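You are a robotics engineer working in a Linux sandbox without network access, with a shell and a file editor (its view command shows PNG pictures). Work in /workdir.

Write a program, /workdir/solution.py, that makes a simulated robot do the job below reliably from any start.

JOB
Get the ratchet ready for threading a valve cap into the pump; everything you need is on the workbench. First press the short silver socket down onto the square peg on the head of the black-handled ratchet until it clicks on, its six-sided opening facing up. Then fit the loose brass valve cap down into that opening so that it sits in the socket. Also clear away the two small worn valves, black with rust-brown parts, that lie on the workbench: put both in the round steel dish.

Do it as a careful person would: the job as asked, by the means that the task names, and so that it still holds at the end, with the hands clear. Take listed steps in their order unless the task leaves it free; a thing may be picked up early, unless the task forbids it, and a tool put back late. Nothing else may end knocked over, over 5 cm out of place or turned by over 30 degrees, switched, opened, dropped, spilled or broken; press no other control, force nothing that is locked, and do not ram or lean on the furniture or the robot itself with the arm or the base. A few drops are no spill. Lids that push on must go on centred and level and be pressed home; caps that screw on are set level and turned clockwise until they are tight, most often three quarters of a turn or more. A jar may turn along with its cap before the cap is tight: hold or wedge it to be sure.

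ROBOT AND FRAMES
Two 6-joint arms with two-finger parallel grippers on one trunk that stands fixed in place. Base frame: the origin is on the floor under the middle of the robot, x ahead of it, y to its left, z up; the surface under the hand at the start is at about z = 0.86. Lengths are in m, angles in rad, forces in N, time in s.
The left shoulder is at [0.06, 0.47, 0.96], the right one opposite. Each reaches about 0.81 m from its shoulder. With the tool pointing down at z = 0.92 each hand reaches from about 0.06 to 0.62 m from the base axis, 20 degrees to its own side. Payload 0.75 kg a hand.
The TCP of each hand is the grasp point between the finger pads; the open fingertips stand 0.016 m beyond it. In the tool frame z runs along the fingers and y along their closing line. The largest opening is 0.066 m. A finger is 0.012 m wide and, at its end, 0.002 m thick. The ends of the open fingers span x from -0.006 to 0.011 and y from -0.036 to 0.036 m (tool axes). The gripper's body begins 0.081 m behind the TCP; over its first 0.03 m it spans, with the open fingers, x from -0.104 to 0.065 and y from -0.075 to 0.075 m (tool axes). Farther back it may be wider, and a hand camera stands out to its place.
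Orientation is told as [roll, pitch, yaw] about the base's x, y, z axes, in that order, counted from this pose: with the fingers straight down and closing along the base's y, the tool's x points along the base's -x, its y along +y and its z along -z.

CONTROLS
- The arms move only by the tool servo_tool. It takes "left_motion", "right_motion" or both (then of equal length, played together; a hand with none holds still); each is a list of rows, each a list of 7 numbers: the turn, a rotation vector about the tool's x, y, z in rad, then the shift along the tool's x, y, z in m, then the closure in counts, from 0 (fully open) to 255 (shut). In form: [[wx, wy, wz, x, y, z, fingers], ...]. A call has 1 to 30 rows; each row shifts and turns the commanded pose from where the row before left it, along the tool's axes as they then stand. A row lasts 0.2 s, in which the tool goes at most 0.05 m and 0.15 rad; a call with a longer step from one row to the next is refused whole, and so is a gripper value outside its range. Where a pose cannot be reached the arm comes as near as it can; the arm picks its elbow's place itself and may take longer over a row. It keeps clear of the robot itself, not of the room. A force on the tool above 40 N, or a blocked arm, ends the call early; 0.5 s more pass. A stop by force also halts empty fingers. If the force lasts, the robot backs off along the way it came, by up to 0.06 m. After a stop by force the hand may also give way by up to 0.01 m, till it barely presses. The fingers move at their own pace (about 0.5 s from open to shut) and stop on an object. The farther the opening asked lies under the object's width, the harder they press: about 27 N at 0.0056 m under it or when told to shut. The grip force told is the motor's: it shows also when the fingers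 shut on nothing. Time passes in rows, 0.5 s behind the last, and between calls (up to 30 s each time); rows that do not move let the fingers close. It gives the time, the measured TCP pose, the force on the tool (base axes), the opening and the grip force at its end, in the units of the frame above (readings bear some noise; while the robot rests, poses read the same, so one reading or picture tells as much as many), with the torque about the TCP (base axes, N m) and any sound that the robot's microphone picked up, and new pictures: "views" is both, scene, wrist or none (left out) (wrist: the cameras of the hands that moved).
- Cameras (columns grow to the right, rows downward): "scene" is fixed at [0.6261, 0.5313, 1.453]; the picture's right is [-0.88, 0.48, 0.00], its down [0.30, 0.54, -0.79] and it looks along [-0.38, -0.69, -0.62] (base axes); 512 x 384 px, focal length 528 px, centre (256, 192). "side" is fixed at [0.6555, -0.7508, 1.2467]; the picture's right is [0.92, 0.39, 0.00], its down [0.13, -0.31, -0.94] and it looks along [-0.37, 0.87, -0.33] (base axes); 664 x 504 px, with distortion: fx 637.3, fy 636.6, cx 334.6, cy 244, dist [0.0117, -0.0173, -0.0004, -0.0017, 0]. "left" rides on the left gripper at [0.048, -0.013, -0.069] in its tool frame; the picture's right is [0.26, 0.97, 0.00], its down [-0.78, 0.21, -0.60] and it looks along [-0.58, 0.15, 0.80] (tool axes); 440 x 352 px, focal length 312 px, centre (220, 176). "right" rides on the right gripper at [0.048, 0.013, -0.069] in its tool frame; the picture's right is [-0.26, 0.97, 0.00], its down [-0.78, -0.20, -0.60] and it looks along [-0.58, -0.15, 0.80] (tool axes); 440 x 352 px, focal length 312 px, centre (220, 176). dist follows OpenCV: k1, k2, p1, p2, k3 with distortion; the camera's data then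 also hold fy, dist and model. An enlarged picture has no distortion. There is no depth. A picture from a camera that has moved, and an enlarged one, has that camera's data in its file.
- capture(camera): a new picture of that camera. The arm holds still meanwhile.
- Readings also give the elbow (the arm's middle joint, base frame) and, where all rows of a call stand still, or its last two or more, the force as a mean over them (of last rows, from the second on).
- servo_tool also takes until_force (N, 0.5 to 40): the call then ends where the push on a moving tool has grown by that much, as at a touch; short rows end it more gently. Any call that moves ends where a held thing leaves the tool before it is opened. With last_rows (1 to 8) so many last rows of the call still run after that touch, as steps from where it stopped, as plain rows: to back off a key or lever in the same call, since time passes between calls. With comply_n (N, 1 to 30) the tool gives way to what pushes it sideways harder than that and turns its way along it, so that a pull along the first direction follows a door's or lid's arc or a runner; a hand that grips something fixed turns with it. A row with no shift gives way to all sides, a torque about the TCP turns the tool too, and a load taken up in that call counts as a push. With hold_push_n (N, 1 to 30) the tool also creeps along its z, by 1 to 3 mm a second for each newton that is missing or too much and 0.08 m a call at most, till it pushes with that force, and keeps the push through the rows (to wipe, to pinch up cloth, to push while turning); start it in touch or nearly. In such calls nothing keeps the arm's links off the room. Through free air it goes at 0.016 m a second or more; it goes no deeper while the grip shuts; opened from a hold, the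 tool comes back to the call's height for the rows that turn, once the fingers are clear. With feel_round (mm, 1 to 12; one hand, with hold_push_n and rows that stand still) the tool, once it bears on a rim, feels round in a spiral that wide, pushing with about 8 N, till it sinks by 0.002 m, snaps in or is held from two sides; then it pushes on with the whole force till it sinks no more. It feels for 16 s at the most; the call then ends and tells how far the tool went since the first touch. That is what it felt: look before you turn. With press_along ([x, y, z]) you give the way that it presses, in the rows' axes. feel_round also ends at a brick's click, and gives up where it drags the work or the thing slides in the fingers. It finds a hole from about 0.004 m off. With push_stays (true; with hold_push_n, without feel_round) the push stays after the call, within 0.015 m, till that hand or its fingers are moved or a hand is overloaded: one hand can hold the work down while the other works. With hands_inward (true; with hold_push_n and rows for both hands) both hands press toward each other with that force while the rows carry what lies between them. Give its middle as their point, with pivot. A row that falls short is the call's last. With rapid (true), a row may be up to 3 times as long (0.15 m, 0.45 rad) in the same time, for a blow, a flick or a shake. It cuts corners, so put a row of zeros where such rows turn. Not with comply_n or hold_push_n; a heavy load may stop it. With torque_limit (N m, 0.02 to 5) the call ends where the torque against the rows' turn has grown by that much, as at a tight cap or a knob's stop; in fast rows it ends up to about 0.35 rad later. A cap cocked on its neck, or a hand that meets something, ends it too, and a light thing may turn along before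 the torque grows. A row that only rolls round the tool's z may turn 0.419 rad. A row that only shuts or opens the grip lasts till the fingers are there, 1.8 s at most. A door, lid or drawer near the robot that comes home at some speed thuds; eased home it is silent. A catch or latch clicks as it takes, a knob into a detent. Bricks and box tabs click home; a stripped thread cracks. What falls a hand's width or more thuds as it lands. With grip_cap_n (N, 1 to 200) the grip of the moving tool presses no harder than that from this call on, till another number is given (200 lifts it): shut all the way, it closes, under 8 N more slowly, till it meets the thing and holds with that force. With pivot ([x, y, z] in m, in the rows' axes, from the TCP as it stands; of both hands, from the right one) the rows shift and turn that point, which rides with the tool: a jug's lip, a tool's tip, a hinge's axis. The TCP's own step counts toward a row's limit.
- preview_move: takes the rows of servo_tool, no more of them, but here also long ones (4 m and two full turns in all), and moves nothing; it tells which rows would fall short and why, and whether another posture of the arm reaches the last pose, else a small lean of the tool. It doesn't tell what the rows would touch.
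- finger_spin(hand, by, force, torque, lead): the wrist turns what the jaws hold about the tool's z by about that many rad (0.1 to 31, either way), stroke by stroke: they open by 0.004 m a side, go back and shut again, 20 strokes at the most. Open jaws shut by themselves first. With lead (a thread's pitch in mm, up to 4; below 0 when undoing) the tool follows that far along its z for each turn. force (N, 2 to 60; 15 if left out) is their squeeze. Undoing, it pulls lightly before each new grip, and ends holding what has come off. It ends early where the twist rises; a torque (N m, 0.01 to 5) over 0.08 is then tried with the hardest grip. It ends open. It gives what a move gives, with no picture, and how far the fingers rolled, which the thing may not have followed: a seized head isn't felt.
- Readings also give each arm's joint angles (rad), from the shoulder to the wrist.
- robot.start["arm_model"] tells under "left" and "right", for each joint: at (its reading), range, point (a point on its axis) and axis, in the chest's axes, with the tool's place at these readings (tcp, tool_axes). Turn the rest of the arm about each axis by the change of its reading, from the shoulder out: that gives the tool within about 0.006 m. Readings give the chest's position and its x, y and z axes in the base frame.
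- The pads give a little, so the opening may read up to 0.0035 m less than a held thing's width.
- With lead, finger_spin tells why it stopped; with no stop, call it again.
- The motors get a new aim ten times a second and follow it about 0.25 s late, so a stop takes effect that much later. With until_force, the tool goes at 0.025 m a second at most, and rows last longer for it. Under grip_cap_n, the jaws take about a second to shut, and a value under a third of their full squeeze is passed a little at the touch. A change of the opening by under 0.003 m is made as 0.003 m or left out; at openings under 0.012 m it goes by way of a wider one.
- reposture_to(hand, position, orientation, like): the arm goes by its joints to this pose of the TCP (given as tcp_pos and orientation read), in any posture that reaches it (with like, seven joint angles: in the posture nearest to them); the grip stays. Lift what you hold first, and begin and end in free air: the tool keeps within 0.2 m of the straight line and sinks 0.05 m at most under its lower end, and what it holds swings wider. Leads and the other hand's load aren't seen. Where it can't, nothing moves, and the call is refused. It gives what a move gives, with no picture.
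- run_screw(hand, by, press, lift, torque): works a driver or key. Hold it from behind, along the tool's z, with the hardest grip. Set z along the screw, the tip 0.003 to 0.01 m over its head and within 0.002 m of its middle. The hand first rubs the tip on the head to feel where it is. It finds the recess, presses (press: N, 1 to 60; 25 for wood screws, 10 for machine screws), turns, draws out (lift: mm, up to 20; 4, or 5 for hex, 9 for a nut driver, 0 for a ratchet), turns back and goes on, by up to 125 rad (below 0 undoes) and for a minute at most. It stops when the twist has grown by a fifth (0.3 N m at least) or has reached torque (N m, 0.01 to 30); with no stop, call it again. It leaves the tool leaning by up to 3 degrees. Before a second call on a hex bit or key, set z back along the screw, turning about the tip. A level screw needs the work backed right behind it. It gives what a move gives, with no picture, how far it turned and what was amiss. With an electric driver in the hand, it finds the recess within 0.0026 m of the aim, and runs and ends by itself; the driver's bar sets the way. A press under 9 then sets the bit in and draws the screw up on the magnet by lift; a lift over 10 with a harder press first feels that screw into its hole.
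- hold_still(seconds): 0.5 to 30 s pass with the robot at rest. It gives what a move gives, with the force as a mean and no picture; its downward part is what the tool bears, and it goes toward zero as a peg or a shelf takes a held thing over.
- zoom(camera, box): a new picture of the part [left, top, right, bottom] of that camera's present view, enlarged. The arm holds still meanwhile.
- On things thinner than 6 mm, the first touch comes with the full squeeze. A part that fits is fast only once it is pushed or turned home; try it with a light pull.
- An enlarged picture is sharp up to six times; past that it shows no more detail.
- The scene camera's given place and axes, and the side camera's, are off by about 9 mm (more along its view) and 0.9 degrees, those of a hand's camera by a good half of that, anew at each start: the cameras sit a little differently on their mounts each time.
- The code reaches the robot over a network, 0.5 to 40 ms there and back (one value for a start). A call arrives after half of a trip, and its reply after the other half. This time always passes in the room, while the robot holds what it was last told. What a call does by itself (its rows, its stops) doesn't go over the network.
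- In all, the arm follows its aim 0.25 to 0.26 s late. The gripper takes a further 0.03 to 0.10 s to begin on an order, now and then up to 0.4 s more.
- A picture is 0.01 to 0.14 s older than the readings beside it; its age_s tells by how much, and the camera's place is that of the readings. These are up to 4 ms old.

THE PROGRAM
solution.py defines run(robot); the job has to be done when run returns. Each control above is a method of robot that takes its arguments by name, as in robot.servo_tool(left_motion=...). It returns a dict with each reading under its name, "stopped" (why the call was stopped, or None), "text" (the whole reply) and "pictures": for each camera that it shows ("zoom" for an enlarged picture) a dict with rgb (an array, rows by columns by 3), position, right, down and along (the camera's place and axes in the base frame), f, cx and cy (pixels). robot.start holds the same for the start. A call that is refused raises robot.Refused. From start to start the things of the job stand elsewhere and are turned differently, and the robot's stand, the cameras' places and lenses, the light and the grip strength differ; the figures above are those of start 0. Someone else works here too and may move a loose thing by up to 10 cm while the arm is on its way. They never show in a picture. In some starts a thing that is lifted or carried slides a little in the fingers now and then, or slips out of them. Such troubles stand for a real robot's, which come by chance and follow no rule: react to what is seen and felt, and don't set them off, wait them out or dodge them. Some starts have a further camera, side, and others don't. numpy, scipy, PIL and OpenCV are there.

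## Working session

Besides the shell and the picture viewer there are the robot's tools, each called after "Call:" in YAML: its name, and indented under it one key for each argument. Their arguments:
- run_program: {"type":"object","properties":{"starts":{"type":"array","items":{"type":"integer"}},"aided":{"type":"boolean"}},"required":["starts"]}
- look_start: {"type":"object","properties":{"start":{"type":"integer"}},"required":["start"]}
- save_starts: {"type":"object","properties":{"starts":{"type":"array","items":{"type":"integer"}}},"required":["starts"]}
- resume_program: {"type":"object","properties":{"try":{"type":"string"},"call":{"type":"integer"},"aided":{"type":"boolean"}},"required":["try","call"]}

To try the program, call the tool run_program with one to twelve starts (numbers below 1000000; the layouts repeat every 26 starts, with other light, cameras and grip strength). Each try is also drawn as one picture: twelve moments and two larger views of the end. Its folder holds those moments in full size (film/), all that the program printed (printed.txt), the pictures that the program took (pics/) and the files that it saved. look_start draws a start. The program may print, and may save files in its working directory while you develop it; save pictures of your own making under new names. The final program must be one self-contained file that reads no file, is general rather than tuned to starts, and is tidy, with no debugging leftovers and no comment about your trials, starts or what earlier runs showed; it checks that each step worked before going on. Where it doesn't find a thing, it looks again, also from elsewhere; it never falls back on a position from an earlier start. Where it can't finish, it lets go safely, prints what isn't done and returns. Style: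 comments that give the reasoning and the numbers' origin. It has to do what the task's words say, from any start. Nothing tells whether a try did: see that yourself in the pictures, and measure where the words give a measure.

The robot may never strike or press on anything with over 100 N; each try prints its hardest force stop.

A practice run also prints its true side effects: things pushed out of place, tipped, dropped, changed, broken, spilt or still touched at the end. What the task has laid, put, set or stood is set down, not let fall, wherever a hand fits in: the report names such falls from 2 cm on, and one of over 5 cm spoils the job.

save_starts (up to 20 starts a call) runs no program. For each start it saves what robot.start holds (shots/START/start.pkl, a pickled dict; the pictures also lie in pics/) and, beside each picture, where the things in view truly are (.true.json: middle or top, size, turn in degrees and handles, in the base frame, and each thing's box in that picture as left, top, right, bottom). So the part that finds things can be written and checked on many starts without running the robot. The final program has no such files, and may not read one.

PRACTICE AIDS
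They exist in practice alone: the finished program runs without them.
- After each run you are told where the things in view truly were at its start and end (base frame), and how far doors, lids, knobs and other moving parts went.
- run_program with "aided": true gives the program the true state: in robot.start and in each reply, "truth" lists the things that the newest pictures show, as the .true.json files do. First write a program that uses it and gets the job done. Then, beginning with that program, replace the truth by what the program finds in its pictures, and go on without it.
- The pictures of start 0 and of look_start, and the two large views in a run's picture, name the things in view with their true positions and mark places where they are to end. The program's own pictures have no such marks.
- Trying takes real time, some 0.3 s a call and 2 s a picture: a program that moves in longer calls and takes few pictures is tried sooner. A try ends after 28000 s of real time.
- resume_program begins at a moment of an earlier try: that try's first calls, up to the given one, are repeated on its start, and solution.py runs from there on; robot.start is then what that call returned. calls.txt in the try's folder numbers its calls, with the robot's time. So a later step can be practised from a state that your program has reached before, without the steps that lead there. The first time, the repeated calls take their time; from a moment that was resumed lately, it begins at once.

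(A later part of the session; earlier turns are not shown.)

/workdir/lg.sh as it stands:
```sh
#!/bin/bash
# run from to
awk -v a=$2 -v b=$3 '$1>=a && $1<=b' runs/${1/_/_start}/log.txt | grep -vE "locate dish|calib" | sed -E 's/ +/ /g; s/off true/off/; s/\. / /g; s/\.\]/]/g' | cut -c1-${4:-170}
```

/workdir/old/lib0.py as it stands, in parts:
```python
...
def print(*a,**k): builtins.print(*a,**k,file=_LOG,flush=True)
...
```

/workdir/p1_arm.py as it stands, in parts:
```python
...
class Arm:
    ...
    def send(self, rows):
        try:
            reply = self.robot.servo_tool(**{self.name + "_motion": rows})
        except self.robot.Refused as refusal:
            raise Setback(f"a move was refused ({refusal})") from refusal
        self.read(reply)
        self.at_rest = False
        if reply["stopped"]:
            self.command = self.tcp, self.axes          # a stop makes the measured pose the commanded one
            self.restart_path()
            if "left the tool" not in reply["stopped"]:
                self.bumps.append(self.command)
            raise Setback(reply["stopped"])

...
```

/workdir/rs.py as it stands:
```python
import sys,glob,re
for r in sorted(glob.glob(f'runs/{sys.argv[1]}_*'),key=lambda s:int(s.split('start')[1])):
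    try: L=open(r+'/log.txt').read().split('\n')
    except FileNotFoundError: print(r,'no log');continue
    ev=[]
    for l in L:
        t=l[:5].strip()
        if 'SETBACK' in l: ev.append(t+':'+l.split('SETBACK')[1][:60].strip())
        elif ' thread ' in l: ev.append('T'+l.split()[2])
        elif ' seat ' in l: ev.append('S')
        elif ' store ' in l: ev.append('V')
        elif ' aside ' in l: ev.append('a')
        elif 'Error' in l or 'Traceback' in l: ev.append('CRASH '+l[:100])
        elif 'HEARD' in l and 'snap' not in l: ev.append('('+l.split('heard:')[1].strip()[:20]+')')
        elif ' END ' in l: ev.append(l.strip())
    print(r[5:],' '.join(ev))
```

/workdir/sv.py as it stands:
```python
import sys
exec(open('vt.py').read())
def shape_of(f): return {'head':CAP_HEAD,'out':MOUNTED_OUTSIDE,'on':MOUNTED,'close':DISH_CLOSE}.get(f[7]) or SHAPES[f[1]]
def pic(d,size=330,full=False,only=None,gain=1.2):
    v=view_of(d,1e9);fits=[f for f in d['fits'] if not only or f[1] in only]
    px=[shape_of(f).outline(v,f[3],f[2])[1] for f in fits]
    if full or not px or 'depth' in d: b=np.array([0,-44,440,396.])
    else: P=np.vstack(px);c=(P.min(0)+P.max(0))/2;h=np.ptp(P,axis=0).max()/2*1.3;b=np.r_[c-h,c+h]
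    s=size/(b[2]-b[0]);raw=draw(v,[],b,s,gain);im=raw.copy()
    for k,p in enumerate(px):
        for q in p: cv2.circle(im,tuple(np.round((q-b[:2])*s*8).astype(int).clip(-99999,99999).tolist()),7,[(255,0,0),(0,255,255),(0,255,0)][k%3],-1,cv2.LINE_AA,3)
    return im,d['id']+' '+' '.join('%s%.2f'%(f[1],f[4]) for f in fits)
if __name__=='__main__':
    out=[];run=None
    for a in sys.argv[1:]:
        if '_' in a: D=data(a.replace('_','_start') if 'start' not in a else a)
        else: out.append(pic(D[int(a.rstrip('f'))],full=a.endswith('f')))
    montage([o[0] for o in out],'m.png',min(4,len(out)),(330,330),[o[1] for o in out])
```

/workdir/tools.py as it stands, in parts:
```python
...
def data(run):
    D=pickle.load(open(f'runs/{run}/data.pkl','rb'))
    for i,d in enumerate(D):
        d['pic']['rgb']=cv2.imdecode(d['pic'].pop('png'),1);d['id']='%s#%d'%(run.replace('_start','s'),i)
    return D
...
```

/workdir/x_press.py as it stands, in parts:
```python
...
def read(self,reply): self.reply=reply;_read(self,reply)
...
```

Call:
run_program:
  starts: [55,31,32,33,34,35,37,38]
  aided: true

```text
start 55: the program ran to its end; ended at 289 s after 250 calls; force stops 0; side effects: none; picture: runs/050_start55/film.png
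truly, at the start (base frame, m): ratchet wrench drive middle [0.31, -0.008, 0.887], turned to -0.0 degrees (shut 0.0, open 360.0); brass valve cap middle [0.47, -0.029, 0.873], turned 65.0 degrees; wrench socket middle [0.437, 0.114, 0.876], turned 17.0 degrees; worn valve middle [0.365, 0.052, 0.869], turned -133.0 degrees; steel parts dish middle [0.397, -0.202, 0.881], turned 42.0 degrees; worn valve middle [0.413, -0.02, 0.869], turned 11.0 degrees; ratchet wrench middle [0.31, 0.103, 0.874], turned -90.0 degrees; ratchet wrench reversing dial middle [0.31, -0.008, 0.863], turned to -0.0 degrees (shut 0.0, open 40.0); wheel middle [0.543, -0.134, 0.962], turned to -0.0 degrees (shut 0.0, open 360.0); off button middle [0.566, -0.162, 1.194], slid to -0.0 (shut 0.0, open 0.004); on button middle [0.566, -0.162, 1.214], slid to -0.0 (shut 0.0, open 0.004); flat screwdriver middle [0.502, 0.418, 0.87], turned 1.0 degrees; warning tag middle [0.639, -0.305, 1.099], turned to -0.0 degrees (shut 0.0, open 80.0); pressure knob middle [0.639, 0.168, 1.279], turned to 0.0 degrees (shut 0.0, open 330.0)
truly, at the end (base frame, m): ratchet wrench drive middle [0.312, -0.009, 0.887], turned to 0.4 degrees (shut 0.0, open 360.0); brass valve cap middle [0.312, -0.011, 0.91], turned 65.0 degrees; wrench socket middle [0.312, -0.009, 0.898], turned 6.0 degrees; worn valve middle [0.384, -0.22, 0.883], turned 167.0 degrees; steel parts dish middle [0.397, -0.202, 0.881], turned 42.0 degrees; worn valve middle [0.404, -0.178, 0.883], turned 0.0 degrees; ratchet wrench middle [0.311, 0.102, 0.874], turned -89.0 degrees; off button middle [0.566, -0.162, 1.194], slid to -0.0 (shut 0.0, open 0.004); on button middle [0.566, -0.162, 1.214], slid to -0.0 (shut 0.0, open 0.004);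 flat screwdriver middle [0.502, 0.418, 0.87], turned 1.0 degrees; wheel middle [0.543, -0.134, 0.962], turned to -0.0 degrees (shut 0.0, open 360.0); torque setting grip middle [0.398, 0.509, 0.874], turned to 0.0 degrees (shut 0.0, open 300.0); warning tag middle [0.639, -0.305, 1.099], turned to -0.0 degrees (shut 0.0, open 80.0); ratchet wrench reversing dial middle [0.312, -0.009, 0.863], turned to -0.0 degrees (shut 0.0, open 40.0); long-nose pliers middle [0.403, 0.587, 0.866], turned 8.0 degrees; pressure knob middle [0.639, 0.168, 1.279], turned to 0.0 degrees (shut 0.0, open 330.0)
truly, parts that move: ratchet wrench drive turns from 0 (shut) to 360 (open) degrees: -0 at the start, -0.1 to 0.4 on the way, 0.4 at the end; ratchet wrench reversing dial turns from 0 (shut) to 40 (open) degrees: -0 at the start, -0 to 0.3 on the way, -0 at the end; wheel turns from 0 (shut) to 360 (open) degrees: -0 at the start, -0 to -0 on the way, -0 at the end; off button slides from 0 (shut) to 4 (open) mm: -0 at the start, -0 to -0 on the way, -0 at the end; on button slides from 0 (shut) to 4 (open) mm: -0 at the start, -0 to -0 on the way, -0 at the end; warning tag turns from 0 (shut) to 80 (open) degrees: -0 at the start, -0 to -0 on the way, -0 at the end; pressure knob turns from 0 (shut) to 330 (open) degrees: 0 at the start, 0 to 0 on the way, 0 at the end; torque setting grip turns from 0 (shut) to 300 (open) degrees: 0 at the start, 0 to 0 on the way, 0 at the end
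Done: the socket has clicked on, the cap sits in it, and both valves are in the dish.

start 31: the program ran to its end; ended at 360 s after 314 calls; force stops 0; side effects: none; picture: runs/050_start31/film.png
truly, at the start (base frame, m): ratchet wrench drive middle [0.31, -0.008, 0.887], turned to -0.0 degrees (shut 0.0, open 360.0); brass valve cap middle [0.398, 0.214, 0.873], turned -8.0 degrees; wrench socket middle [0.457, 0.096, 0.876], turned -2.0 degrees; worn valve middle [0.384, -0.057, 0.869], turned 123.0 degrees; steel parts dish middle [0.375, -0.185, 0.881], turned 159.0 degrees; worn valve middle [0.465, 0.005, 0.869], turned 157.0 degrees; ratchet wrench middle [0.31, 0.103, 0.874], turned -90.0 degrees; coupler sleeve middle [0.568, 0.168, 1.209], slid to -0.0 (shut 0.0, open 0.005); wheel middle [0.543, -0.134, 0.962], turned to -0.0 degrees (shut 0.0, open 360.0); off button middle [0.566, -0.162, 1.194], slid to -0.0 (shut 0.0, open 0.004); on button middle [0.566, -0.162, 1.214], slid to -0.0 (shut 0.0, open 0.004); relief valve middle [0.63, 0.011, 1.144], turned 0.0 degrees; pressure knob middle [0.639, 0.168, 1.279], turned to 0.0 degrees (shut 0.0, open 330.0); flat screwdriver middle [0.502, 0.417, 0.87], turned 1.0 degrees; brass blanking plug middle [0.635, 0.033, 1.208], turned 0.0 degrees; torque setting grip middle [0.399, 0.509, 0.874], turned to 0.0 degrees (shut 0.0, open 300.0)
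truly, at the end (base frame, m): ratchet wrench drive middle [0.31, -0.008, 0.887], turned to 21.7 degrees (shut 0.0, open 360.0); brass valve cap middle [0.31, -0.01, 0.91], turned -36.0 degrees; wrench socket middle [0.31, -0.008, 0.898], turned 28.0 degrees; worn valve middle [0.394, -0.219, 0.883], turned 128.0 degrees; steel parts dish middle [0.384, -0.241, 0.881], turned 159.0 degrees; worn valve middle [0.374, -0.258, 0.883], turned 160.0 degrees; ratchet wrench middle [0.31, 0.103, 0.874], turned -90.0 degrees; off button middle [0.566, -0.162, 1.194], slid to -0.0 (shut 0.0, open 0.004); coupler sleeve middle [0.568, 0.168, 1.209], slid to -0.0 (shut 0.0, open 0.005); on button middle [0.566, -0.162, 1.214], slid to -0.0 (shut 0.0, open 0.004); flat screwdriver middle [0.502, 0.417, 0.87], turned 1.0 degrees; wheel middle [0.543, -0.134, 0.962], turned to -0.0 degrees (shut 0.0, open 360.0); warning tag middle [0.639, -0.306, 1.099], turned to -0.0 degrees (shut 0.0, open 80.0); pressure knob middle [0.639, 0.168, 1.279], turned to 0.0 degrees (shut 0.0, open 330.0)
truly, parts that move: ratchet wrench drive turns from 0 (shut) to 360 (open) degrees: -0 at the start, -0 to 21.7 on the way, 21.7 at the end; coupler sleeve slides from 0 (shut) to 5 (open) mm: -0 at the start, -0 to -0 on the way, -0 at the end; wheel turns from 0 (shut) to 360 (open) degrees: -0 at the start, -0 to -0 on the way, -0 at the end; off button slides from 0 (shut) to 4 (open) mm: -0 at the start, -0 to -0 on the way, -0 at the end; on button slides from 0 (shut) to 4 (open) mm: -0 at the start, -0 to -0 on the way, -0 at the end; pressure knob turns from 0 (shut) to 330 (open) degrees: 0 at the start, 0 to 0 on the way, 0 at the end; torque setting grip turns from 0 (shut) to 300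 (open) degrees: 0 at the start, 0 to 0 on the way, 0 at the end; warning tag turns from 0 (shut) to 80 (open) degrees: -0 at the start, -0 to -0 on the way, -0 at the end
Looking again: the dish is not where it was.
Done: the socket has clicked on, the cap sits in it, and both valves are in the dish.

start 32: the program ran to its end; ended at 308 s after 282 calls; force stops 0; side effects: none; picture: runs/050_start32/film.png
truly, at the start (base frame, m): ratchet wrench drive middle [0.31, -0.008, 0.887], turned to -0.0 degrees (shut 0.0, open 360.0); brass valve cap middle [0.462, 0.072, 0.873], turned -1.0 degrees; wrench socket middle [0.372, 0.15, 0.876], turned -34.0 degrees; worn valve middle [0.297, -0.097, 0.869], turned 168.0 degrees; steel parts dish middle [0.326, -0.227, 0.881], turned 146.0 degrees; worn valve middle [0.46, 0.137, 0.869], turned -102.0 degrees; ratchet wrench middle [0.31, 0.103, 0.874], turned -90.0 degrees; ratchet wrench reversing dial middle [0.31, -0.008, 0.863], turned to -0.0 degrees (shut 0.0, open 40.0); coupler sleeve middle [0.568, 0.168, 1.209], slid to -0.0 (shut 0.0, open 0.005); wheel middle [0.543, -0.134, 0.962], turned to -0.0 degrees (shut 0.0, open 360.0); off button middle [0.566, -0.162, 1.194], slid to -0.0 (shut 0.0, open 0.004); on button middle [0.566, -0.162, 1.214], slid to -0.0 (shut 0.0, open 0.004); relief valve middle [0.63, 0.011, 1.144], turned 0.0 degrees; brass blanking plug middle [0.635, 0.033, 1.208], turned 0.0 degrees; pressure knob middle [0.639, 0.168, 1.279], turned to 0.0 degrees (shut 0.0, open 330.0); flat screwdriver middle [0.502, 0.418, 0.87], turned 1.0 degrees
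truly, at the end (base frame, m): ratchet wrench drive middle [0.314, -0.01, 0.887], turned to 0.4 degrees (shut 0.0, open 360.0); brass valve cap middle [0.314, -0.01, 0.909], turned -22.0 degrees; wrench socket middle [0.314, -0.01, 0.898], turned 98.0 degrees; worn valve middle [0.34, -0.208, 0.883], turned 166.0 degrees; steel parts dish middle [0.326, -0.227, 0.881], turned 146.0 degrees; worn valve middle [0.315, -0.253, 0.883], turned -152.0 degrees; ratchet wrench middle [0.311, 0.101, 0.874], turned -89.0 degrees; off button middle [0.566, -0.162, 1.194], slid to -0.0 (shut 0.0, open 0.004); coupler sleeve middle [0.568, 0.168, 1.209], slid to -0.0 (shut 0.0, open 0.005); on button middle [0.566, -0.162, 1.214], slid to -0.0 (shut 0.0, open 0.004); flat screwdriver middle [0.502, 0.418, 0.87], turned 1.0 degrees; wheel middle [0.543, -0.134, 0.962], turned to -0.0 degrees (shut 0.0, open 360.0); torque setting grip middle [0.398, 0.509, 0.874], turned to 0.0 degrees (shut 0.0, open 300.0); ratchet wrench reversing dial middle [0.314, -0.01, 0.863], turned to 0.0 degrees (shut 0.0, open 40.0); long-nose pliers middle [0.403, 0.587, 0.866], turned 8.0 degrees; pressure knob middle [0.639, 0.168, 1.279], turned to 0.0 degrees (shut 0.0, open 330.0)
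truly, parts that move: ratchet wrench drive turns from 0 (shut) to 360 (open) degrees: -0 at the start, -0.1 to 0.4 on the way, 0.4 at the end; ratchet wrench reversing dial turns from 0 (shut) to 40 (open) degrees: -0 at the start, -0 to 0.1 on the way, 0 at the end; coupler sleeve slides from 0 (shut) to 5 (open) mm: -0 at the start, -0 to -0 on the way, -0 at the end; wheel turns from 0 (shut) to 360 (open) degrees: -0 at the start, -0 to -0 on the way, -0 at the end; off button slides from 0 (shut) to 4 (open) mm: -0 at the start, -0 to -0 on the way, -0 at the end; on button slides from 0 (shut) to 4 (open) mm: -0 at the start, -0 to -0 on the way, -0 at the end; pressure knob turns from 0 (shut) to 330 (open) degrees: 0 at the start, 0 to 0 on the way, 0 at the end; torque setting grip turns from 0 (shut) to 300 (open) degrees: 0 at the start, 0 to 0 on the way, 0 at the end
Done: the socket has clicked on, the cap sits in it, and both valves are in the dish.

start 33: the program ran to its end; ended at 268 s after 244 calls; force stops 0; side effects: none; picture: runs/050_start33/film.png
truly, at the start (base frame, m): ratchet wrench drive middle [0.31, -0.008, 0.887], turned to -0.0 degrees (shut 0.0, open 360.0); brass valve cap middle [0.442, -0.011, 0.873], turned 18.0 degrees; wrench socket middle [0.424, 0.301, 0.876], turned -117.0 degrees; worn valve middle [0.366, 0.063, 0.869], turned -3.0 degrees; steel parts dish middle [0.303, -0.279, 0.881], turned -155.0 degrees; worn valve middle [0.442, -0.085, 0.869], turned 3.0 degrees; ratchet wrench middle [0.31, 0.103, 0.874], turned -90.0 degrees; on button middle [0.566, -0.162, 1.214], slid to -0.0 (shut 0.0, open 0.004); wheel middle [0.543, -0.134, 0.962], turned to -0.0 degrees (shut 0.0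, open 360.0); coupler sleeve middle [0.568, 0.168, 1.209], slid to -0.0 (shut 0.0, open 0.005); brass blanking plug middle [0.635, 0.033, 1.208], turned 0.0 degrees; flat screwdriver middle [0.502, 0.418, 0.87], turned 1.0 degrees; pressure knob middle [0.639, 0.168, 1.279], turned to 0.0 degrees (shut 0.0, open 330.0)
truly, at the end (base frame, m): ratchet wrench drive middle [0.311, -0.009, 0.887], turned to 1.8 degrees (shut 0.0, open 360.0); brass valve cap middle [0.31, -0.011, 0.91], turned 7.0 degrees; wrench socket middle [0.311, -0.009, 0.898], turned -173.0 degrees; worn valve middle [0.324, -0.275, 0.883], turned -92.0 degrees; steel parts dish middle [0.303, -0.279, 0.881], turned -155.0 degrees; worn valve middle [0.282, -0.276, 0.883], turned -61.0 degrees; ratchet wrench middle [0.31, 0.102, 0.874], turned -90.0 degrees; on button middle [0.566, -0.162, 1.214], slid to -0.0 (shut 0.0, open 0.004); coupler sleeve middle [0.568, 0.168, 1.209], slid to -0.0 (shut 0.0, open 0.005); flat screwdriver middle [0.502, 0.418, 0.87], turned 1.0 degrees; wheel middle [0.543, -0.134, 0.962], turned to -0.0 degrees (shut 0.0, open 360.0); torque setting grip middle [0.398, 0.509, 0.874], turned to 0.0 degrees (shut 0.0, open 300.0); pressure knob middle [0.639, 0.168, 1.279], turned to 0.0 degrees (shut 0.0, open 330.0)
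truly, parts that move: ratchet wrench drive turns from 0 (shut) to 360 (open) degrees: -0 at the start, -0 to 1.8 on the way, 1.8 at the end; on button slides from 0 (shut) to 4 (open) mm: -0 at the start, -0 to -0 on the way, -0 at the end; wheel turns from 0 (shut) to 360 (open) degrees: -0 at the start, -0 to -0 on the way, -0 at the end; coupler sleeve slides from 0 (shut) to 5 (open) mm: -0 at the start, -0 to -0 on the way, -0 at the end; pressure knob turns from 0 (shut) to 330 (open) degrees: 0 at the start, 0 to 0 on the way, 0 at the end; torque setting grip turns from 0 (shut) to 300 (open) degrees: 0 at the start, 0 to 0 on the way, 0 at the end; ratchet wrench reversing dial turns from 0 (shut) to 40 (open) degrees: -0 at the start, -0 to -0 on the way, 0 at the end; torque wrench drive turns from 0 (shut) to 360 (open) degrees: 0 at the start, 0 to 0 on the way, 0 at the end
Done: the socket has clicked on, the cap sits in it, and both valves are in the dish.

start 34: the program ran to its end; ended at 258 s after 244 calls; force stops 0; side effects: none; picture: runs/050_start34/film.png
truly, at the start (base frame, m): ratchet wrench drive middle [0.31, -0.008, 0.887], turned to -0.0 degrees (shut 0.0, open 360.0); brass valve cap middle [0.36, 0.13, 0.873], turned -162.0 degrees; wrench socket middle [0.278, 0.268, 0.876], turned -75.0 degrees; worn valve middle [0.472, -0.135, 0.869], turned 99.0 degrees; steel parts dish middle [0.417, -0.263, 0.881], turned 164.0 degrees; worn valve middle [0.324, -0.05, 0.869], turned 168.0 degrees; ratchet wrench middle [0.31, 0.103, 0.874], turned -90.0 degrees; ratchet wrench reversing dial middle [0.31, -0.008, 0.863], turned to -0.0 degrees (shut 0.0, open 40.0); wheel middle [0.543, -0.134, 0.962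], turned to -0.0 degrees (shut 0.0, open 360.0); coupler sleeve middle [0.568, 0.168, 1.209], slid to -0.0 (shut 0.0, open 0.005); flat screwdriver middle [0.502, 0.417, 0.87], turned 1.0 degrees; warning tag middle [0.639, -0.306, 1.099], turned to -0.0 degrees (shut 0.0, open 80.0)
truly, at the end (base frame, m): ratchet wrench drive middle [0.313, -0.008, 0.887], turned to 8.4 degrees (shut 0.0, open 360.0); brass valve cap middle [0.314, -0.01, 0.91], turned -79.0 degrees; wrench socket middle [0.313, -0.008, 0.898], turned -75.0 degrees; worn valve middle [0.403, -0.285, 0.883], turned 161.0 degrees; steel parts dish middle [0.417, -0.263, 0.881], turned 164.0 degrees; worn valve middle [0.427, -0.241, 0.883], turned 167.0 degrees; ratchet wrench middle [0.312, 0.103, 0.874], turned -89.0 degrees; coupler sleeve middle [0.568, 0.168, 1.209], slid to -0.0 (shut 0.0, open 0.005); wheel middle [0.543, -0.134, 0.962], turned to -0.0 degrees (shut 0.0, open 360.0); warning tag middle [0.639, -0.306, 1.099], turned to -0.0 degrees (shut 0.0, open 80.0); ratchet wrench reversing dial middle [0.313, -0.008, 0.863], turned to 0.0 degrees (shut 0.0, open 40.0); long-nose pliers middle [0.403, 0.587, 0.866], turned 8.0 degrees
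truly, parts that move: ratchet wrench drive turns from 0 (shut) to 360 (open) degrees: -0 at the start, -0 to 8.4 on the way, 8.4 at the end; ratchet wrench reversing dial turns from 0 (shut) to 40 (open) degrees: -0 at the start, -0 to -0 on the way, 0 at the end; wheel turns from 0 (shut) to 360 (open) degrees: -0 at the start, -0 to -0 on the way, -0 at the end; coupler sleeve slides from 0 (shut) to 5 (open) mm: -0 at the start, -0 to -0 on the way, -0 at the end; warning tag turns from 0 (shut) to 80 (open) degrees: -0 at the start, -0 to -0 on the way, -0 at the end; torque setting grip turns from 0 (shut) to 300 (open) degrees: 0 at the start, 0 to 0 on the way, 0 at the end; pliers handle turns from 0 (shut) to 24 (open) degrees: 16 at the start, 16 to 16 on the way, 16 at the end; test button slides from 0 (shut) to 3 (open) mm: -0 at the start, -0 to -0 on the way, -0 at the end
Done: the socket has clicked on, the cap sits in it, and both valves are in the dish.

start 35: the program ran to its end; ended at 303 s after 268 calls; force stops 0; side effects: none; picture: runs/050_start35/film.png
truly, at the start (base frame, m): ratchet wrench drive middle [0.31, -0.008, 0.887], turned to -0.0 degrees (shut 0.0, open 360.0); brass valve cap middle [0.377, 0.239, 0.873], turned 103.0 degrees; wrench socket middle [0.444, 0.261, 0.876], turned -19.0 degrees; worn valve middle [0.351, -0.058, 0.869], turned 100.0 degrees; steel parts dish middle [0.363, -0.315, 0.881], turned 36.0 degrees; worn valve middle [0.352, 0.006, 0.869], turned 0.0 degrees; ratchet wrench middle [0.31, 0.103, 0.874], turned -90.0 degrees; coupler sleeve middle [0.568, 0.168, 1.209], slid to -0.0 (shut 0.0, open 0.005); flat screwdriver middle [0.502, 0.418, 0.87], turned 1.0 degrees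; wheel middle [0.543, -0.134, 0.962], turned to -0.0 degrees (shut 0.0, open 360.0); off button middle [0.566, -0.162, 1.194], slid to -0.0 (shut 0.0, open 0.004); on button middle [0.566, -0.162, 1.214], slid to -0.0 (shut 0.0, open 0.004); torque setting grip middle [0.398, 0.509, 0.874], turned to 0.0 degrees (shut 0.0, open 300.0); relief valve middle [0.63, 0.011, 1.144], turned 0.0 degrees; brass blanking plug middle [0.635, 0.033, 1.208], turned 0.0 degrees; torque wrench middle [0.575, 0.5, 0.874], turned -3.0 degrees
truly, at the end (base frame, m): ratchet wrench drive middle [0.309, -0.007, 0.887], turned to 15.1 degrees (shut 0.0, open 360.0); brass valve cap middle [0.308, -0.009, 0.91], turned 77.0 degrees; wrench socket middle [0.309, -0.007, 0.898], turned 21.0 degrees; worn valve middle [0.391, -0.319, 0.883], turned 20.0 degrees; steel parts dish middle [0.363, -0.315, 0.881], turned 36.0 degrees; worn valve middle [0.338, -0.31, 0.883], turned -149.0 degrees; ratchet wrench middle [0.308, 0.104, 0.874], turned -90.0 degrees; off button middle [0.566, -0.162, 1.194], slid to -0.0 (shut 0.0, open 0.004); coupler sleeve middle [0.568, 0.168, 1.209], slid to -0.0 (shut 0.0, open 0.005); on button middle [0.566, -0.162, 1.214], slid to -0.0 (shut 0.0, open 0.004); flat screwdriver middle [0.502, 0.418, 0.87], turned 1.0 degrees; wheel middle [0.543, -0.134, 0.962], turned to -0.0 degrees (shut 0.0, open 360.0); warning tag middle [0.639, -0.305, 1.099], turned to -0.0 degrees (shut 0.0, open 80.0)
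truly, parts that move: ratchet wrench drive turns from 0 (shut) to 360 (open) degrees: -0 at the start, -0.1 to 15.1 on the way, 15.1 at the end; coupler sleeve slides from 0 (shut) to 5 (open) mm: -0 at the start, -0 to -0 on the way, -0 at the end; wheel turns from 0 (shut) to 360 (open) degrees: -0 at the start, -0 to -0 on the way, -0 at the end; off button slides from 0 (shut) to 4 (open) mm: -0 at the start, -0 to -0 on the way, -0 at the end; on button slides from 0 (shut) to 4 (open) mm: -0 at the start, -0 to -0 on the way, -0 at the end; torque setting grip turns from 0 (shut) to 300 (open) degrees: 0 at the start, 0 to 0 on the way, 0 at the end; warning tag turns from 0 (shut) to 80 (open) degrees: -0 at the start, -0 to -0 on the way, -0 at the end; pliers handle turns from 0 (shut) to 24 (open) degrees: 16 at the start, 16 to 16 on the way, 16 at the end
Done: the socket has clicked on, the cap sits in it, and both valves are in the dish.

start 37: the program ran to its end; ended at 637 s after 549 calls; force stops 0; side effects: valve cap tipped; ratchet tipped; socket tipped; ratchet was pushed out of place; picture: runs/050_start37/film.png
truly, at the start (base frame, m): ratchet wrench drive middle [0.31, -0.008, 0.887], turned to -0.0 degrees (shut 0.0, open 360.0); brass valve cap middle [0.376, 0.002, 0.873], turned -141.0 degrees; wrench socket middle [0.36, 0.286, 0.876], turned 54.0 degrees; worn valve middle [0.385, -0.06, 0.869], turned -68.0 degrees; steel parts dish middle [0.363, -0.256, 0.881], turned 23.0 degrees; worn valve middle [0.448, 0.052, 0.869], turned 144.0 degrees; ratchet wrench middle [0.31, 0.103, 0.874], turned -90.0 degrees; coupler sleeve middle [0.568, 0.168, 1.209], slid to -0.0 (shut 0.0, open 0.005); wheel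 middle [0.543, -0.134, 0.962], turned to -0.0 degrees (shut 0.0, open 360.0); on button middle [0.566, -0.162, 1.214], slid to -0.0 (shut 0.0, open 0.004); relief valve middle [0.63, 0.011, 1.144], turned 0.0 degrees; flat screwdriver middle [0.502, 0.417, 0.87], turned 1.0 degrees; brass blanking plug middle [0.635, 0.033, 1.208], turned 0.0 degrees; pressure knob middle [0.639, 0.168, 1.279], turned to 0.0 degrees (shut 0.0, open 330.0)
truly, at the end (base frame, m): ratchet wrench drive middle [0.383, 0.018, 0.876], turned to -0.1 degrees (shut 0.0, open 360.0); brass valve cap middle [0.389, -0.011, 0.87], turned -130.0 degrees; wrench socket middle [0.414, 0.101, 0.874], turned 81.0 degrees; worn valve middle [0.371, -0.236, 0.883], turned -72.0 degrees; steel parts dish middle [0.363, -0.256, 0.881], turned 23.0 degrees; worn valve middle [0.353, -0.278, 0.883], turned 131.0 degrees; ratchet wrench middle [0.388, 0.129, 0.875], turned -99.0 degrees; coupler sleeve middle [0.568, 0.168, 1.209], slid to -0.0 (shut 0.0, open 0.005); on button middle [0.566, -0.162, 1.214], slid to -0.0 (shut 0.0, open 0.004); flat screwdriver middle [0.502, 0.417, 0.87], turned 1.0 degrees; wheel middle [0.543, -0.134, 0.962], turned to -0.0 degrees (shut 0.0, open 360.0); ratchet wrench reversing dial middle [0.36, 0.022, 0.876], turned to 0.7 degrees (shut 0.0, open 40.0); pressure knob middle [0.639, 0.168, 1.279], turned to 0.0 degrees (shut 0.0, open 330.0)
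truly, parts that move: ratchet wrench drive turns from 0 (shut) to 360 (open) degrees: -0 at the start, -0.2 to -0 on the way, -0.1 at the end; coupler sleeve slides from 0 (shut) to 5 (open) mm: -0 at the start, -0 to -0 on the way, -0 at the end; wheel turns from 0 (shut) to 360 (open) degrees: -0 at the start, -0 to -0 on the way, -0 at the end; on button slides from 0 (shut) to 4 (open) mm: -0 at the start, -0 to -0 on the way, -0 at the end; pressure knob turns from 0 (shut) to 330 (open) degrees: 0 at the start, 0 to 0 on the way, 0 at the end; torque setting grip turns from 0 (shut) to 300 (open) degrees: 0 at the start, 0 to 0 on the way, 0 at the end; pliers handle turns from 0 (shut) to 24 (open) degrees: 16 at the start, 16 to 16 on the way, 16 at the end; ratchet wrench reversing dial turns from 0 (shut) to 40 (open) degrees: -0 at the start, -0 to 3.2 on the way, 0.7 at the end
Looking again: the peg is not where it was.
Looking again: the head of the ratchet cannot be made out.
Looking again: the head of the ratchet cannot be made out.
Looking again: the head of the ratchet cannot be made out.
Looking again: the head of the ratchet cannot be made out.
Looking again: the head of the ratchet cannot be made out.
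Looking again: the head of the ratchet cannot be made out.
Not done: the socket is not on the ratchet, and so the cap is not in it.

start 38: the program ran to its end; ended at 611 s after 529 calls; force stops 0; side effects: none; picture: runs/050_start38/film.png
truly, at the start (base frame, m): ratchet wrench drive middle [0.31, -0.008, 0.887], turned to -0.0 degrees (shut 0.0, open 360.0); brass valve cap middle [0.385, 0.221, 0.873], turned -74.0 degrees; wrench socket middle [0.456, 0.062, 0.876], turned 134.0 degrees; worn valve middle [0.373, -0.088, 0.869], turned -151.0 degrees; steel parts dish middle [0.398, -0.243, 0.881], turned 163.0 degrees; worn valve middle [0.434, -0.048, 0.869], turned -35.0 degrees; ratchet wrench middle [0.31, 0.103, 0.874], turned -90.0 degrees; ratchet wrench reversing dial middle [0.31, -0.008, 0.863], turned to -0.0 degrees (shut 0.0, open 40.0); wheel middle [0.543, -0.134, 0.962], turned to -0.0 degrees (shut 0.0, open 360.0); off button middle [0.566, -0.162, 1.194], slid to -0.0 (shut 0.0, open 0.004); on button middle [0.566, -0.162, 1.214], slid to -0.0 (shut 0.0, open 0.004); coupler sleeve middle [0.568, 0.168, 1.209], slid to -0.0 (shut 0.0, open 0.005); relief valve middle [0.63, 0.011, 1.144], turned 0.0 degrees; brass blanking plug middle [0.635, 0.033, 1.208], turned 0.0 degrees; flat screwdriver middle [0.502, 0.418, 0.87], turned 1.0 degrees; pressure knob middle [0.639, 0.168, 1.279], turned to 0.0 degrees (shut 0.0, open 330.0)
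truly, at the end (base frame, m): ratchet wrench drive middle [0.312, -0.008, 0.887], turned to 0.2 degrees (shut 0.0, open 360.0); brass valve cap middle [0.312, -0.01, 0.91], turned -25.0 degrees; wrench socket middle [0.312, -0.008, 0.898], turned 95.0 degrees; worn valve middle [0.413, -0.223, 0.883], turned 154.0 degrees; steel parts dish middle [0.398, -0.243, 0.881], turned 163.0 degrees; worn valve middle [0.392, -0.264, 0.883], turned -34.0 degrees; ratchet wrench middle [0.311, 0.103, 0.874], turned -90.0 degrees; off button middle [0.566, -0.162, 1.194], slid to -0.0 (shut 0.0, open 0.004); coupler sleeve middle [0.568, 0.168, 1.209], slid to -0.0 (shut 0.0, open 0.005); on button middle [0.566, -0.162, 1.214], slid to -0.0 (shut 0.0, open 0.004); flat screwdriver middle [0.502, 0.418, 0.87], turned 1.0 degrees; wheel middle [0.543, -0.134, 0.962], turned to -0.0 degrees (shut 0.0, open 360.0); torque setting grip middle [0.398, 0.509, 0.874], turned to 0.0 degrees (shut 0.0, open 300.0); ratchet wrench reversing dial middle [0.312, -0.008, 0.863], turned to 0.0 degrees (shut 0.0, open 40.0); long-nose pliers middle [0.403, 0.587, 0.866], turned 8.0 degrees; pressure knob middle [0.639, 0.168, 1.279], turned to 0.0 degrees (shut 0.0, open 330.0)
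truly, parts that move: ratchet wrench drive turns from 0 (shut) to 360 (open) degrees: -0 at the start, -0.1 to 0.2 on the way, 0.2 at the end; ratchet wrench reversing dial turns from 0 (shut) to 40 (open) degrees: -0 at the start, -0 to 0.1 on the way, 0 at the end; wheel turns from 0 (shut) to 360 (open) degrees: -0 at the start, -0 to -0 on the way, -0 at the end; off button slides from 0 (shut) to 4 (open) mm: -0 at the start, -0 to -0 on the way, -0 at the end; on button slides from 0 (shut) to 4 (open) mm: -0 at the start, -0 to -0 on the way, -0 at the end; coupler sleeve slides from 0 (shut) to 5 (open) mm: -0 at the start, -0 to -0 on the way, -0 at the end; pressure knob turns from 0 (shut) to 330 (open) degrees: 0 at the start, 0 to 0 on the way, 0 at the end; torque setting grip turns from 0 (shut) to 300 (open) degrees: 0 at the start, 0 to 0 on the way, 0 at the end
Looking again: the cap is not where it was.
Looking again: stopped in row 10 (left hand): the held thing left the tool; the commanded pose is now the measured one.
Looking again: stopped in row 4 (left hand): the held thing left the tool; the commanded pose is now the measured one.
Done: the socket has clicked on, the cap sits in it, and both valves are in the dish.
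```

```bash
cd /workdir; python3 rs.py 050 | cut -c1-330; ./lg.sh 050_37 50 190 170 | grep -vE "move" | head -70
```

```text
050_start31 T0 S V 212:the dish is not where it was a V V 360 END cpu 36
050_start32 T0 S V a V 308 END cpu 33
050_start33 T0 S V V 268 END cpu 33
050_start34 T0 S V V 258 END cpu 32
050_start35 T0 S V V 303 END cpu 33
050_start37 T0 T0 173:the peg is not where it was a 241:the head of the ratchet cannot be made out 296:the head of the ratchet cannot be made out 351:the head of the ratchet cannot be made out 403:the head of the ratchet cannot be made out 457:the head of the ratchet cannot be made out 511:the head of the ratchet cannot be made 
050_start38 T0 134:the cap is not where it was a S 238:stopped in row 10 (left hand): the held thing left the tool a S 370:stopped in row 4 (left hand): the held thing left the tool; a S V V 611 END cpu 54
050_start55 T0 S V V 289 END cpu 32
 58 #13 locate socket(358,287,-1 t1 y-5 s0.58) d [ 1.4 6.7 -3.3] | off [-2 2 -1] tilt 0
 58 #14 locate socket(358,288,-2 t1 y-5 s0.64) d [ 0.1 0.5 -0.6] | off [-2 2 -2] tilt 0
 58 votes [ 2.3 -8.8 -7.4 -9.5 9 17.3]
 58 fetch socket(358,288,-2 t1 y-5 s0.64) direct [left yaw -30 lean 15 cost 0.1] best [left yaw -30 lean 15 cost 0.1]
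 67 #15 locate socket(361,284,1 t1 y-5 s0.58) d [ 3.7 -3.9 3.3] | off [ 1 -2 1] tilt 0
 67 #16 locate socket(362,284,1 t1 y-5 s0.64) d [ 0.1 -0 -0.2] | off [ 2 -2 1] tilt 0
 71 #17 locate socket(362,285,1 t1 y-5 s0.68) d [ 0.2 1.2 -0 ] | off [ 2 -0 1] tilt 0
 72 opening 0.0315
 75 #18 load socket(359,285,12 t0 y-5 s0.66) d [-1 -0.7 0.3] | off [ 2 -1 2] tilt 1
 75 thread 0 [left yaw -83 lean 16 cost 0.1]
 75 vantage [40.7 31.6 25 ] 0.66
 80 #19 load socket(352,23,55 t21 y-66 s0.73) d [-0.9 -0 -0 ] | off [0 0 2] tilt 21
 80 #20 locate peg(310,-7,4 t1 y5 s0.63) d [-6.6 5.3 4 ] | off [0 1 4] tilt None
 80 #21 locate peg(310,-7,5 t1 y5 s0.68) d [-0 0.5 0.4] | off [0 1 5] tilt None
 80 vantage [28.5 9.3 12 ] 0.81
 83 #22 load socket(335,6,46 t20 y-66 s0.73) d [ 0.4 0.1 -0.1] | off [1 0 2] tilt 21
 83 #23 locate peg(309,-7,3 t1 y6 s0.75) d [-0.3 -0.3 -1.6] | off [-0 1 3] tilt None
 83 #24 locate peg(310,-7,3 t1 y6 s0.75) d [ 0.1 -0 -0.1] | off [-0 1 3] tilt None
 83 vantage [-20.6 -17.3 12 ] 0.82
 86 #25 load socket(286,-18,45 t20 y-71 s0.74) d [-0.1 0 -0.5] | off [-0 -0 1] tilt 20
 86 #26 locate peg(308,-7,1 t1 y7 s0.66) d [-1.5 -0.2 -3.7] | off [-1 1 1] tilt None
 86 #27 locate peg(308,-7,1 t1 y7 s0.65) d [-0.2 0.3 0.2] | off [-2 1 1] tilt None
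 89 #28 load socket(307,-2,43 t20 y-54 s0.71) d [ 0.1 -0.1 0 ] | off [1 0 0] tilt 20
 89 #29 trim peg(310,-7,1 t1 y6 s0.61) d [ 0.8 -0.3 -0.8] | off [0 1 1] tilt None
 93 hover -6.6 -0.1 5.1 | true -7 -1 5 tilt 19 yaw 2 ERR peg (1.0 -0.2 -3.7) (1.0 0.3 -2.1) (2.2 1.4 -0.2) (1.6 0.9 -1.1) final (0.7 0.4 -0.3)
 97 touch -5.9 -1.3 -1.7 | true -7 -1 -2 tilt 20 yaw 2
 100 slid 3.2 -0.5 -2.5 | true 0 -0 -2 tilt 17 yaw 1
 106 #30 load socket(313,-12,27 t2 y-57 s0.58) d [ 0.3 -1.6 -0.9] | off [ 1 -3 -0] tilt 2
 106 righted 5.1 -1.7 -7.2 | true -0 -0 -5 tilt 2 yaw -3
 107 press [312.9 -9.2 920 ] [-11.6 20.1 3.4] False
 107 press [312.2 -9.3 919.4] [-8.6 12.2 8 ] False
 108 press [312.1 -9.3 919.2] [-2 1.6 16.9] False
 109 press [312.6 -8.7 915.8] [-5.4 4.6 13.9] False
 110 press [312.4 -9.1 915.1] [-6 7.8 17.4] False
 110 press [312.5 -9.1 914.9] [ 4.5 -8.7 27.7] False
 115 press [312.7 -9.4 915.4] [-10.8 16.6 -0.4] False
 115 press [312.7 -9.4 915.3] [-9.6 15.3 3.3] False
 116 press [312.9 -9.4 915.2] [-2.9 1.8 11.3] False
 117 press [312.9 -9.3 915.1] [-1.1 1.9 15.6] False
 118 press [312.9 -9.3 915 ] [ 3.9 -9.3 24.2] False
 118 press [312.9 -9.3 914.9] [-1.3 1.9 22.3] False
 119 press [312.8 -9.3 914.7] [ 4.2 -8.8 31.3] False
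 124 press [312.3 -9.3 915.2] [ 0.3 -0.9 6.3] False
 125 press [312.4 -9.4 915.1] [ 5.6 -10 15.8] False
 125 press [312.4 -9.4 915 ] [ 0.4 -1.5 13.8] False
 126 press [312.5 -9.4 914.9] [ 2 -4.1 20 ] False
 127 press [312.5 -9.3 914.8] [-4.7 6.5 18.7] False
 128 press [312.5 -9.4 914.7] [ 7.9 -14.8 29.8] False
 130 inspect [309.6 -7.3 875 ] [right yaw 60 lean 17 cost 0.0]
 140 #31 locate peg(311,-19,7 t0 y41 s0.22) d [ 1.5 -11.2 6.9] | off [ -0 -10 7] tilt None
 140 #32 locate peg(311,-19,7 t0 y40 s0.22) d [ 0.4 -0.8 0.1] | off [ 0 -11 7] tilt None
 140 #33 locate socket(316,-13,24 t0 y-3 s0.58) d [ 6.3 -5.9 2.3] | off [ 5 -5 1] tilt 0
 140 #34 locate socket(316,-13,24 t0 y-4 s0.56) d [ 0.4 0.5 -0.6] | off [ 6 -5 1] tilt 0
 140 #34 locate socket(317,-12,23 t2 y-7 s0.56) d [ 0.7 0.8 -0.8] | off [ 6 -4 -0] tilt 0
 140 inspect [317.1 -12 882.9] [right yaw 60 lean 17 cost 0.0]
 144 #35 locate socket(320,-10,21 t1 y-7 s0.59) d [ 2.4 2.1 -1.9] | off [ 8 -2 -2] tilt 0
 144 #36 locate socket(319,-10,21 t1 y-7 s0.66) d [-0.1 -0.3 0.2] | off [ 8 -2 -2] tilt 0
 144 votes [ 0 0 -1 8.3 24.4 -1.4]
 144 fetch socket(319,-10,21 t1 y-7 s0.66) direct [left yaw -75 lean 15 cost 1.2] best [left yaw -75 lean 15 cost 1.2]
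 156 #37 locate socket(310,-11,25 t1 y-3 s0.61) d [-9.5 -0.9 3.4] | off [-1 -3 2] tilt 0
 156 #38 locate socket(310,-11,25 t1 y-2 s0.68) d [-0.2 -0.1 -0.1] | off [-1 -3 2] tilt 0
 161 #39 locate socket(311,-10,24 t1 y-2 s0.66) d [ 1 1 -0.3] | off [ 0 -2 1] tilt 0
 163 opening 0.0299
 165 #40 load socket(307,-10,32 t3 y-5 s0.66) d [-1 -1.1 0.5] | off [ 0 -1 1] tilt 2
 165 thread 0 [left yaw -70 lean 12 cost 0.0]
 165 vantage [34.2 35.5 25 ] 0.67
 169 #41 load socket(347,29,53 t18 y-4 s0.73) d [ 1.2 -0.2 -0.5] | off [ 1 -0 2] tilt 18
 169 #42 locate peg(355,-28,7 t0 y23 s0.00) d [ 37.4 -16.1 7 ] | off [ 10 -58 -21] tilt None
 169 vantage [-39.9 -20.8 25 ] 0.69
 173 #43 load socket(273,-29,56 t20 y2 s0.67) d [-0.5 0.5 -0.2] | off [2 0 0] tilt 20
```

View /workdir/runs/050_start37/film.png

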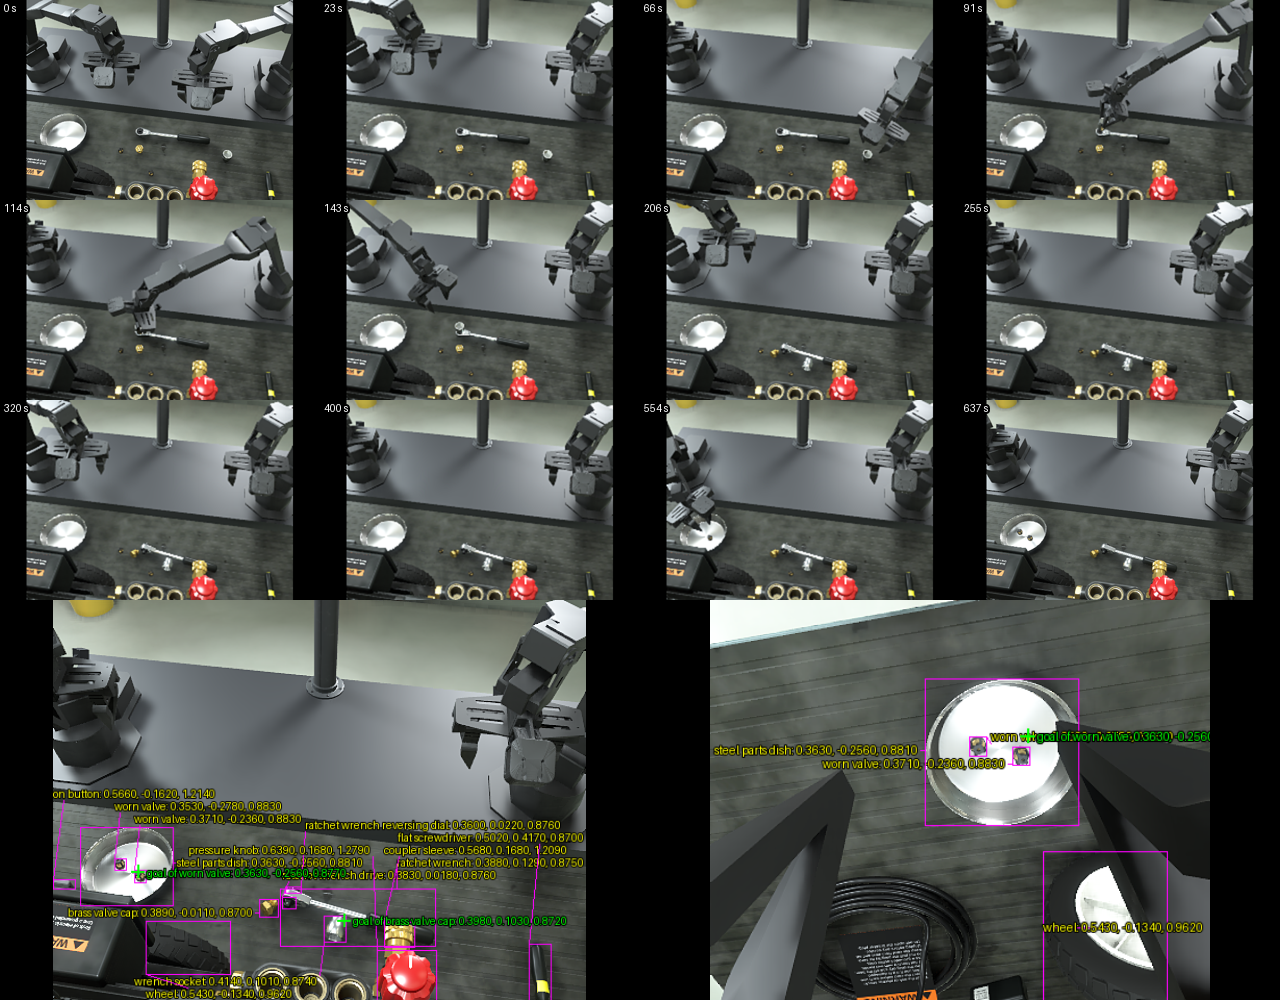

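```bash
cd /workdir; python3 - <<'E'
exec(open('vt.py').read())
for r,ids in (('050_start37',(30,31,36,39,40,41)),('048_start51',(31,34,37,40,41,42))):
  D=data(r)
  for i in ids:
    d=D[i];print(r,i,round(d['clock']),[(t['name'][-6:],t['centre'],t.get('yaw'),t.get('tilt'),t.get('now')) for t in d['truth'] if t['name'] in('wrench socket','ratchet wrench drive','ratchet wrench')])
E
awk '$2>99 && $2<133' runs/050_start37/calls.txt | tr '\n' ';' | sed 's/servo_tool//g'; python3 sv.py 050_37 30 34 36 39 40 41; cat x_press.py | head -60
```

```text
050_start37 30 106 [(' drive', [0.312, -0.009, 0.887], None, None, -0.2), ('socket', [0.312, -0.009, 0.903], 2.0, 2, None), ('wrench', [0.312, 0.102, 0.874], -90.0, 2, None)]
050_start37 31 140 [(' drive', [0.311, -0.008, 0.887], None, None, -0.1), ('socket', [0.311, -0.008, 0.899], -3.0, 0, None), ('wrench', [0.321, 0.102, 0.874], -95.0, 0, None)]
050_start37 36 144 [(' drive', [0.311, -0.008, 0.887], None, None, -0.1), ('socket', [0.311, -0.008, 0.899], -3.0, 0, None), ('wrench', [0.321, 0.102, 0.874], -95.0, 0, None)]
050_start37 39 161 [(' drive', [0.311, -0.008, 0.887], None, None, -0.1), ('socket', [0.311, -0.008, 0.899], -3.0, 0, None), ('wrench', [0.321, 0.102, 0.874], -95.0, 0, None)]
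050_start37 40 165 [(' drive', [0.307, -0.008, 0.895], None, None, -0.2), ('socket', [0.307, -0.008, 0.907], -5.0, 2, None), ('wrench', [0.32, 0.101, 0.878], -96.0, 2, None)]
050_start37 41 169 [(' drive', [0.345, 0.03, 0.915], None, None, -0.1), ('socket', [0.342, 0.032, 0.927], -5.0, 18, None), ('wrench', [0.365, 0.137, 0.889], -99.0, 18, None)]
048_start51 31 140 [(' drive', [0.303, 0.039, 0.887], None, None, -0.1), ('socket', [0.303, 0.039, 0.899], 0.0, 0, None), ('wrench', [0.31, 0.15, 0.874], -93.0, 0, None)]
048_start51 34 140 [(' drive', [0.303, 0.039, 0.887], None, None, -0.1), ('socket', [0.303, 0.039, 0.899], 0.0, 0, None), ('wrench', [0.31, 0.15, 0.874], -93.0, 0, None)]
048_start51 37 151 [(' drive', [0.303, 0.039, 0.887], None, None, -0.1), ('socket', [0.303, 0.039, 0.899], 0.0, 0, None), ('wrench', [0.31, 0.15, 0.874], -93.0, 0, None)]
048_start51 40 156 [(' drive', [0.303, 0.039, 0.887], None, None, -0.1), ('socket', [0.303, 0.039, 0.899], 0.0, 0, None), ('wrench', [0.31, 0.15, 0.874], -93.0, 0, None)]
048_start51 41 161 [(' drive', [0.303, 0.039, 0.887], None, None, -0.1), ('socket', [0.303, 0.039, 0.899], 0.0, 0, None), ('wrench', [0.31, 0.15, 0.874], -93.0, 0, None)]
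048_start51 42 167 [(' drive', [0.305, 0.038, 0.887], None, None, 13.2), ('socket', [0.304, 0.039, 0.909], 15.0, 3, None), ('wrench', [0.31, 0.149, 0.874], -93.0, 0, None)]
81 99.9 s ;82 101.3 s ;83 102.4 s ;84 103.5 s ;85 104.6 s ;86 105.6 s hold_still;87 105.6 s zoom;88 106.6 s ;89 107.3 s ;90 108.0 s ;91 108.8 s ;92 109.5 s ;93 110.2 s ;94 110.9 s ;95 112.2 s ;96 113.1 s ;97 114.0 s ;98 114.7 s ;99 115.4 s ;100 116.1 s ;101 116.8 s ;102 117.5 s ;103 118.2 s ;104 118.9 s ;105 119.6 s ;106 121.0 s ;107 121.9 s ;108 123.3 s ;109 124.0 s ;110 124.7 s ;111 125.4 s ;112 126.1 s ;113 126.8 s ;114 127.5 s ;115 128.2 s ;116 129.5 s ;117 131.2 s ;
def log(*a): pass
def mm(v): return (np.array(v)*1e3).round(1)
np.set_printoptions(legacy='1.25',suppress=True)
_read=Arm.read
def read(self,reply): self.reply=reply;_read(self,reply)
Arm.read=read
def run(robot):
    a=Arm(robot,'left' if robot.start['left_opening']<0.04 else 'right');a.closure=255.0;z0=a.tcp.copy()
    def say(tag):
        T={t['name']:t for t in a.reply.get('truth') or []};s,p=T.get('wrench socket'),T.get('ratchet wrench drive')
        x=(mm(np.array(s['centre'])-p['centre']-[0,0,0.0215]),s.get('tilt'),mm(p['centre'])[:2]) if s and p else ''
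        print(tag,mm(a.tcp-z0),a.force.round(),*x,a.clicked)
    say('start')
    for k in range(11):
        q=a.commanded_joints()-0.015*a.forward(a.q)[2][2]
        a.play([q]);say('press')
        if not a.clicked and a.force[2]>11:
            J=a.forward(a.q)[2]
            a.play([q+np.linalg.solve(J,np.r_[0.004*heading(t),0,0,0]) for t in np.arange(7)*np.pi/3]+[q]);say('  wiggle')
        if a.clicked or a.force[2]>33 or z0[2]-a.tcp[2]>0.012: break
```

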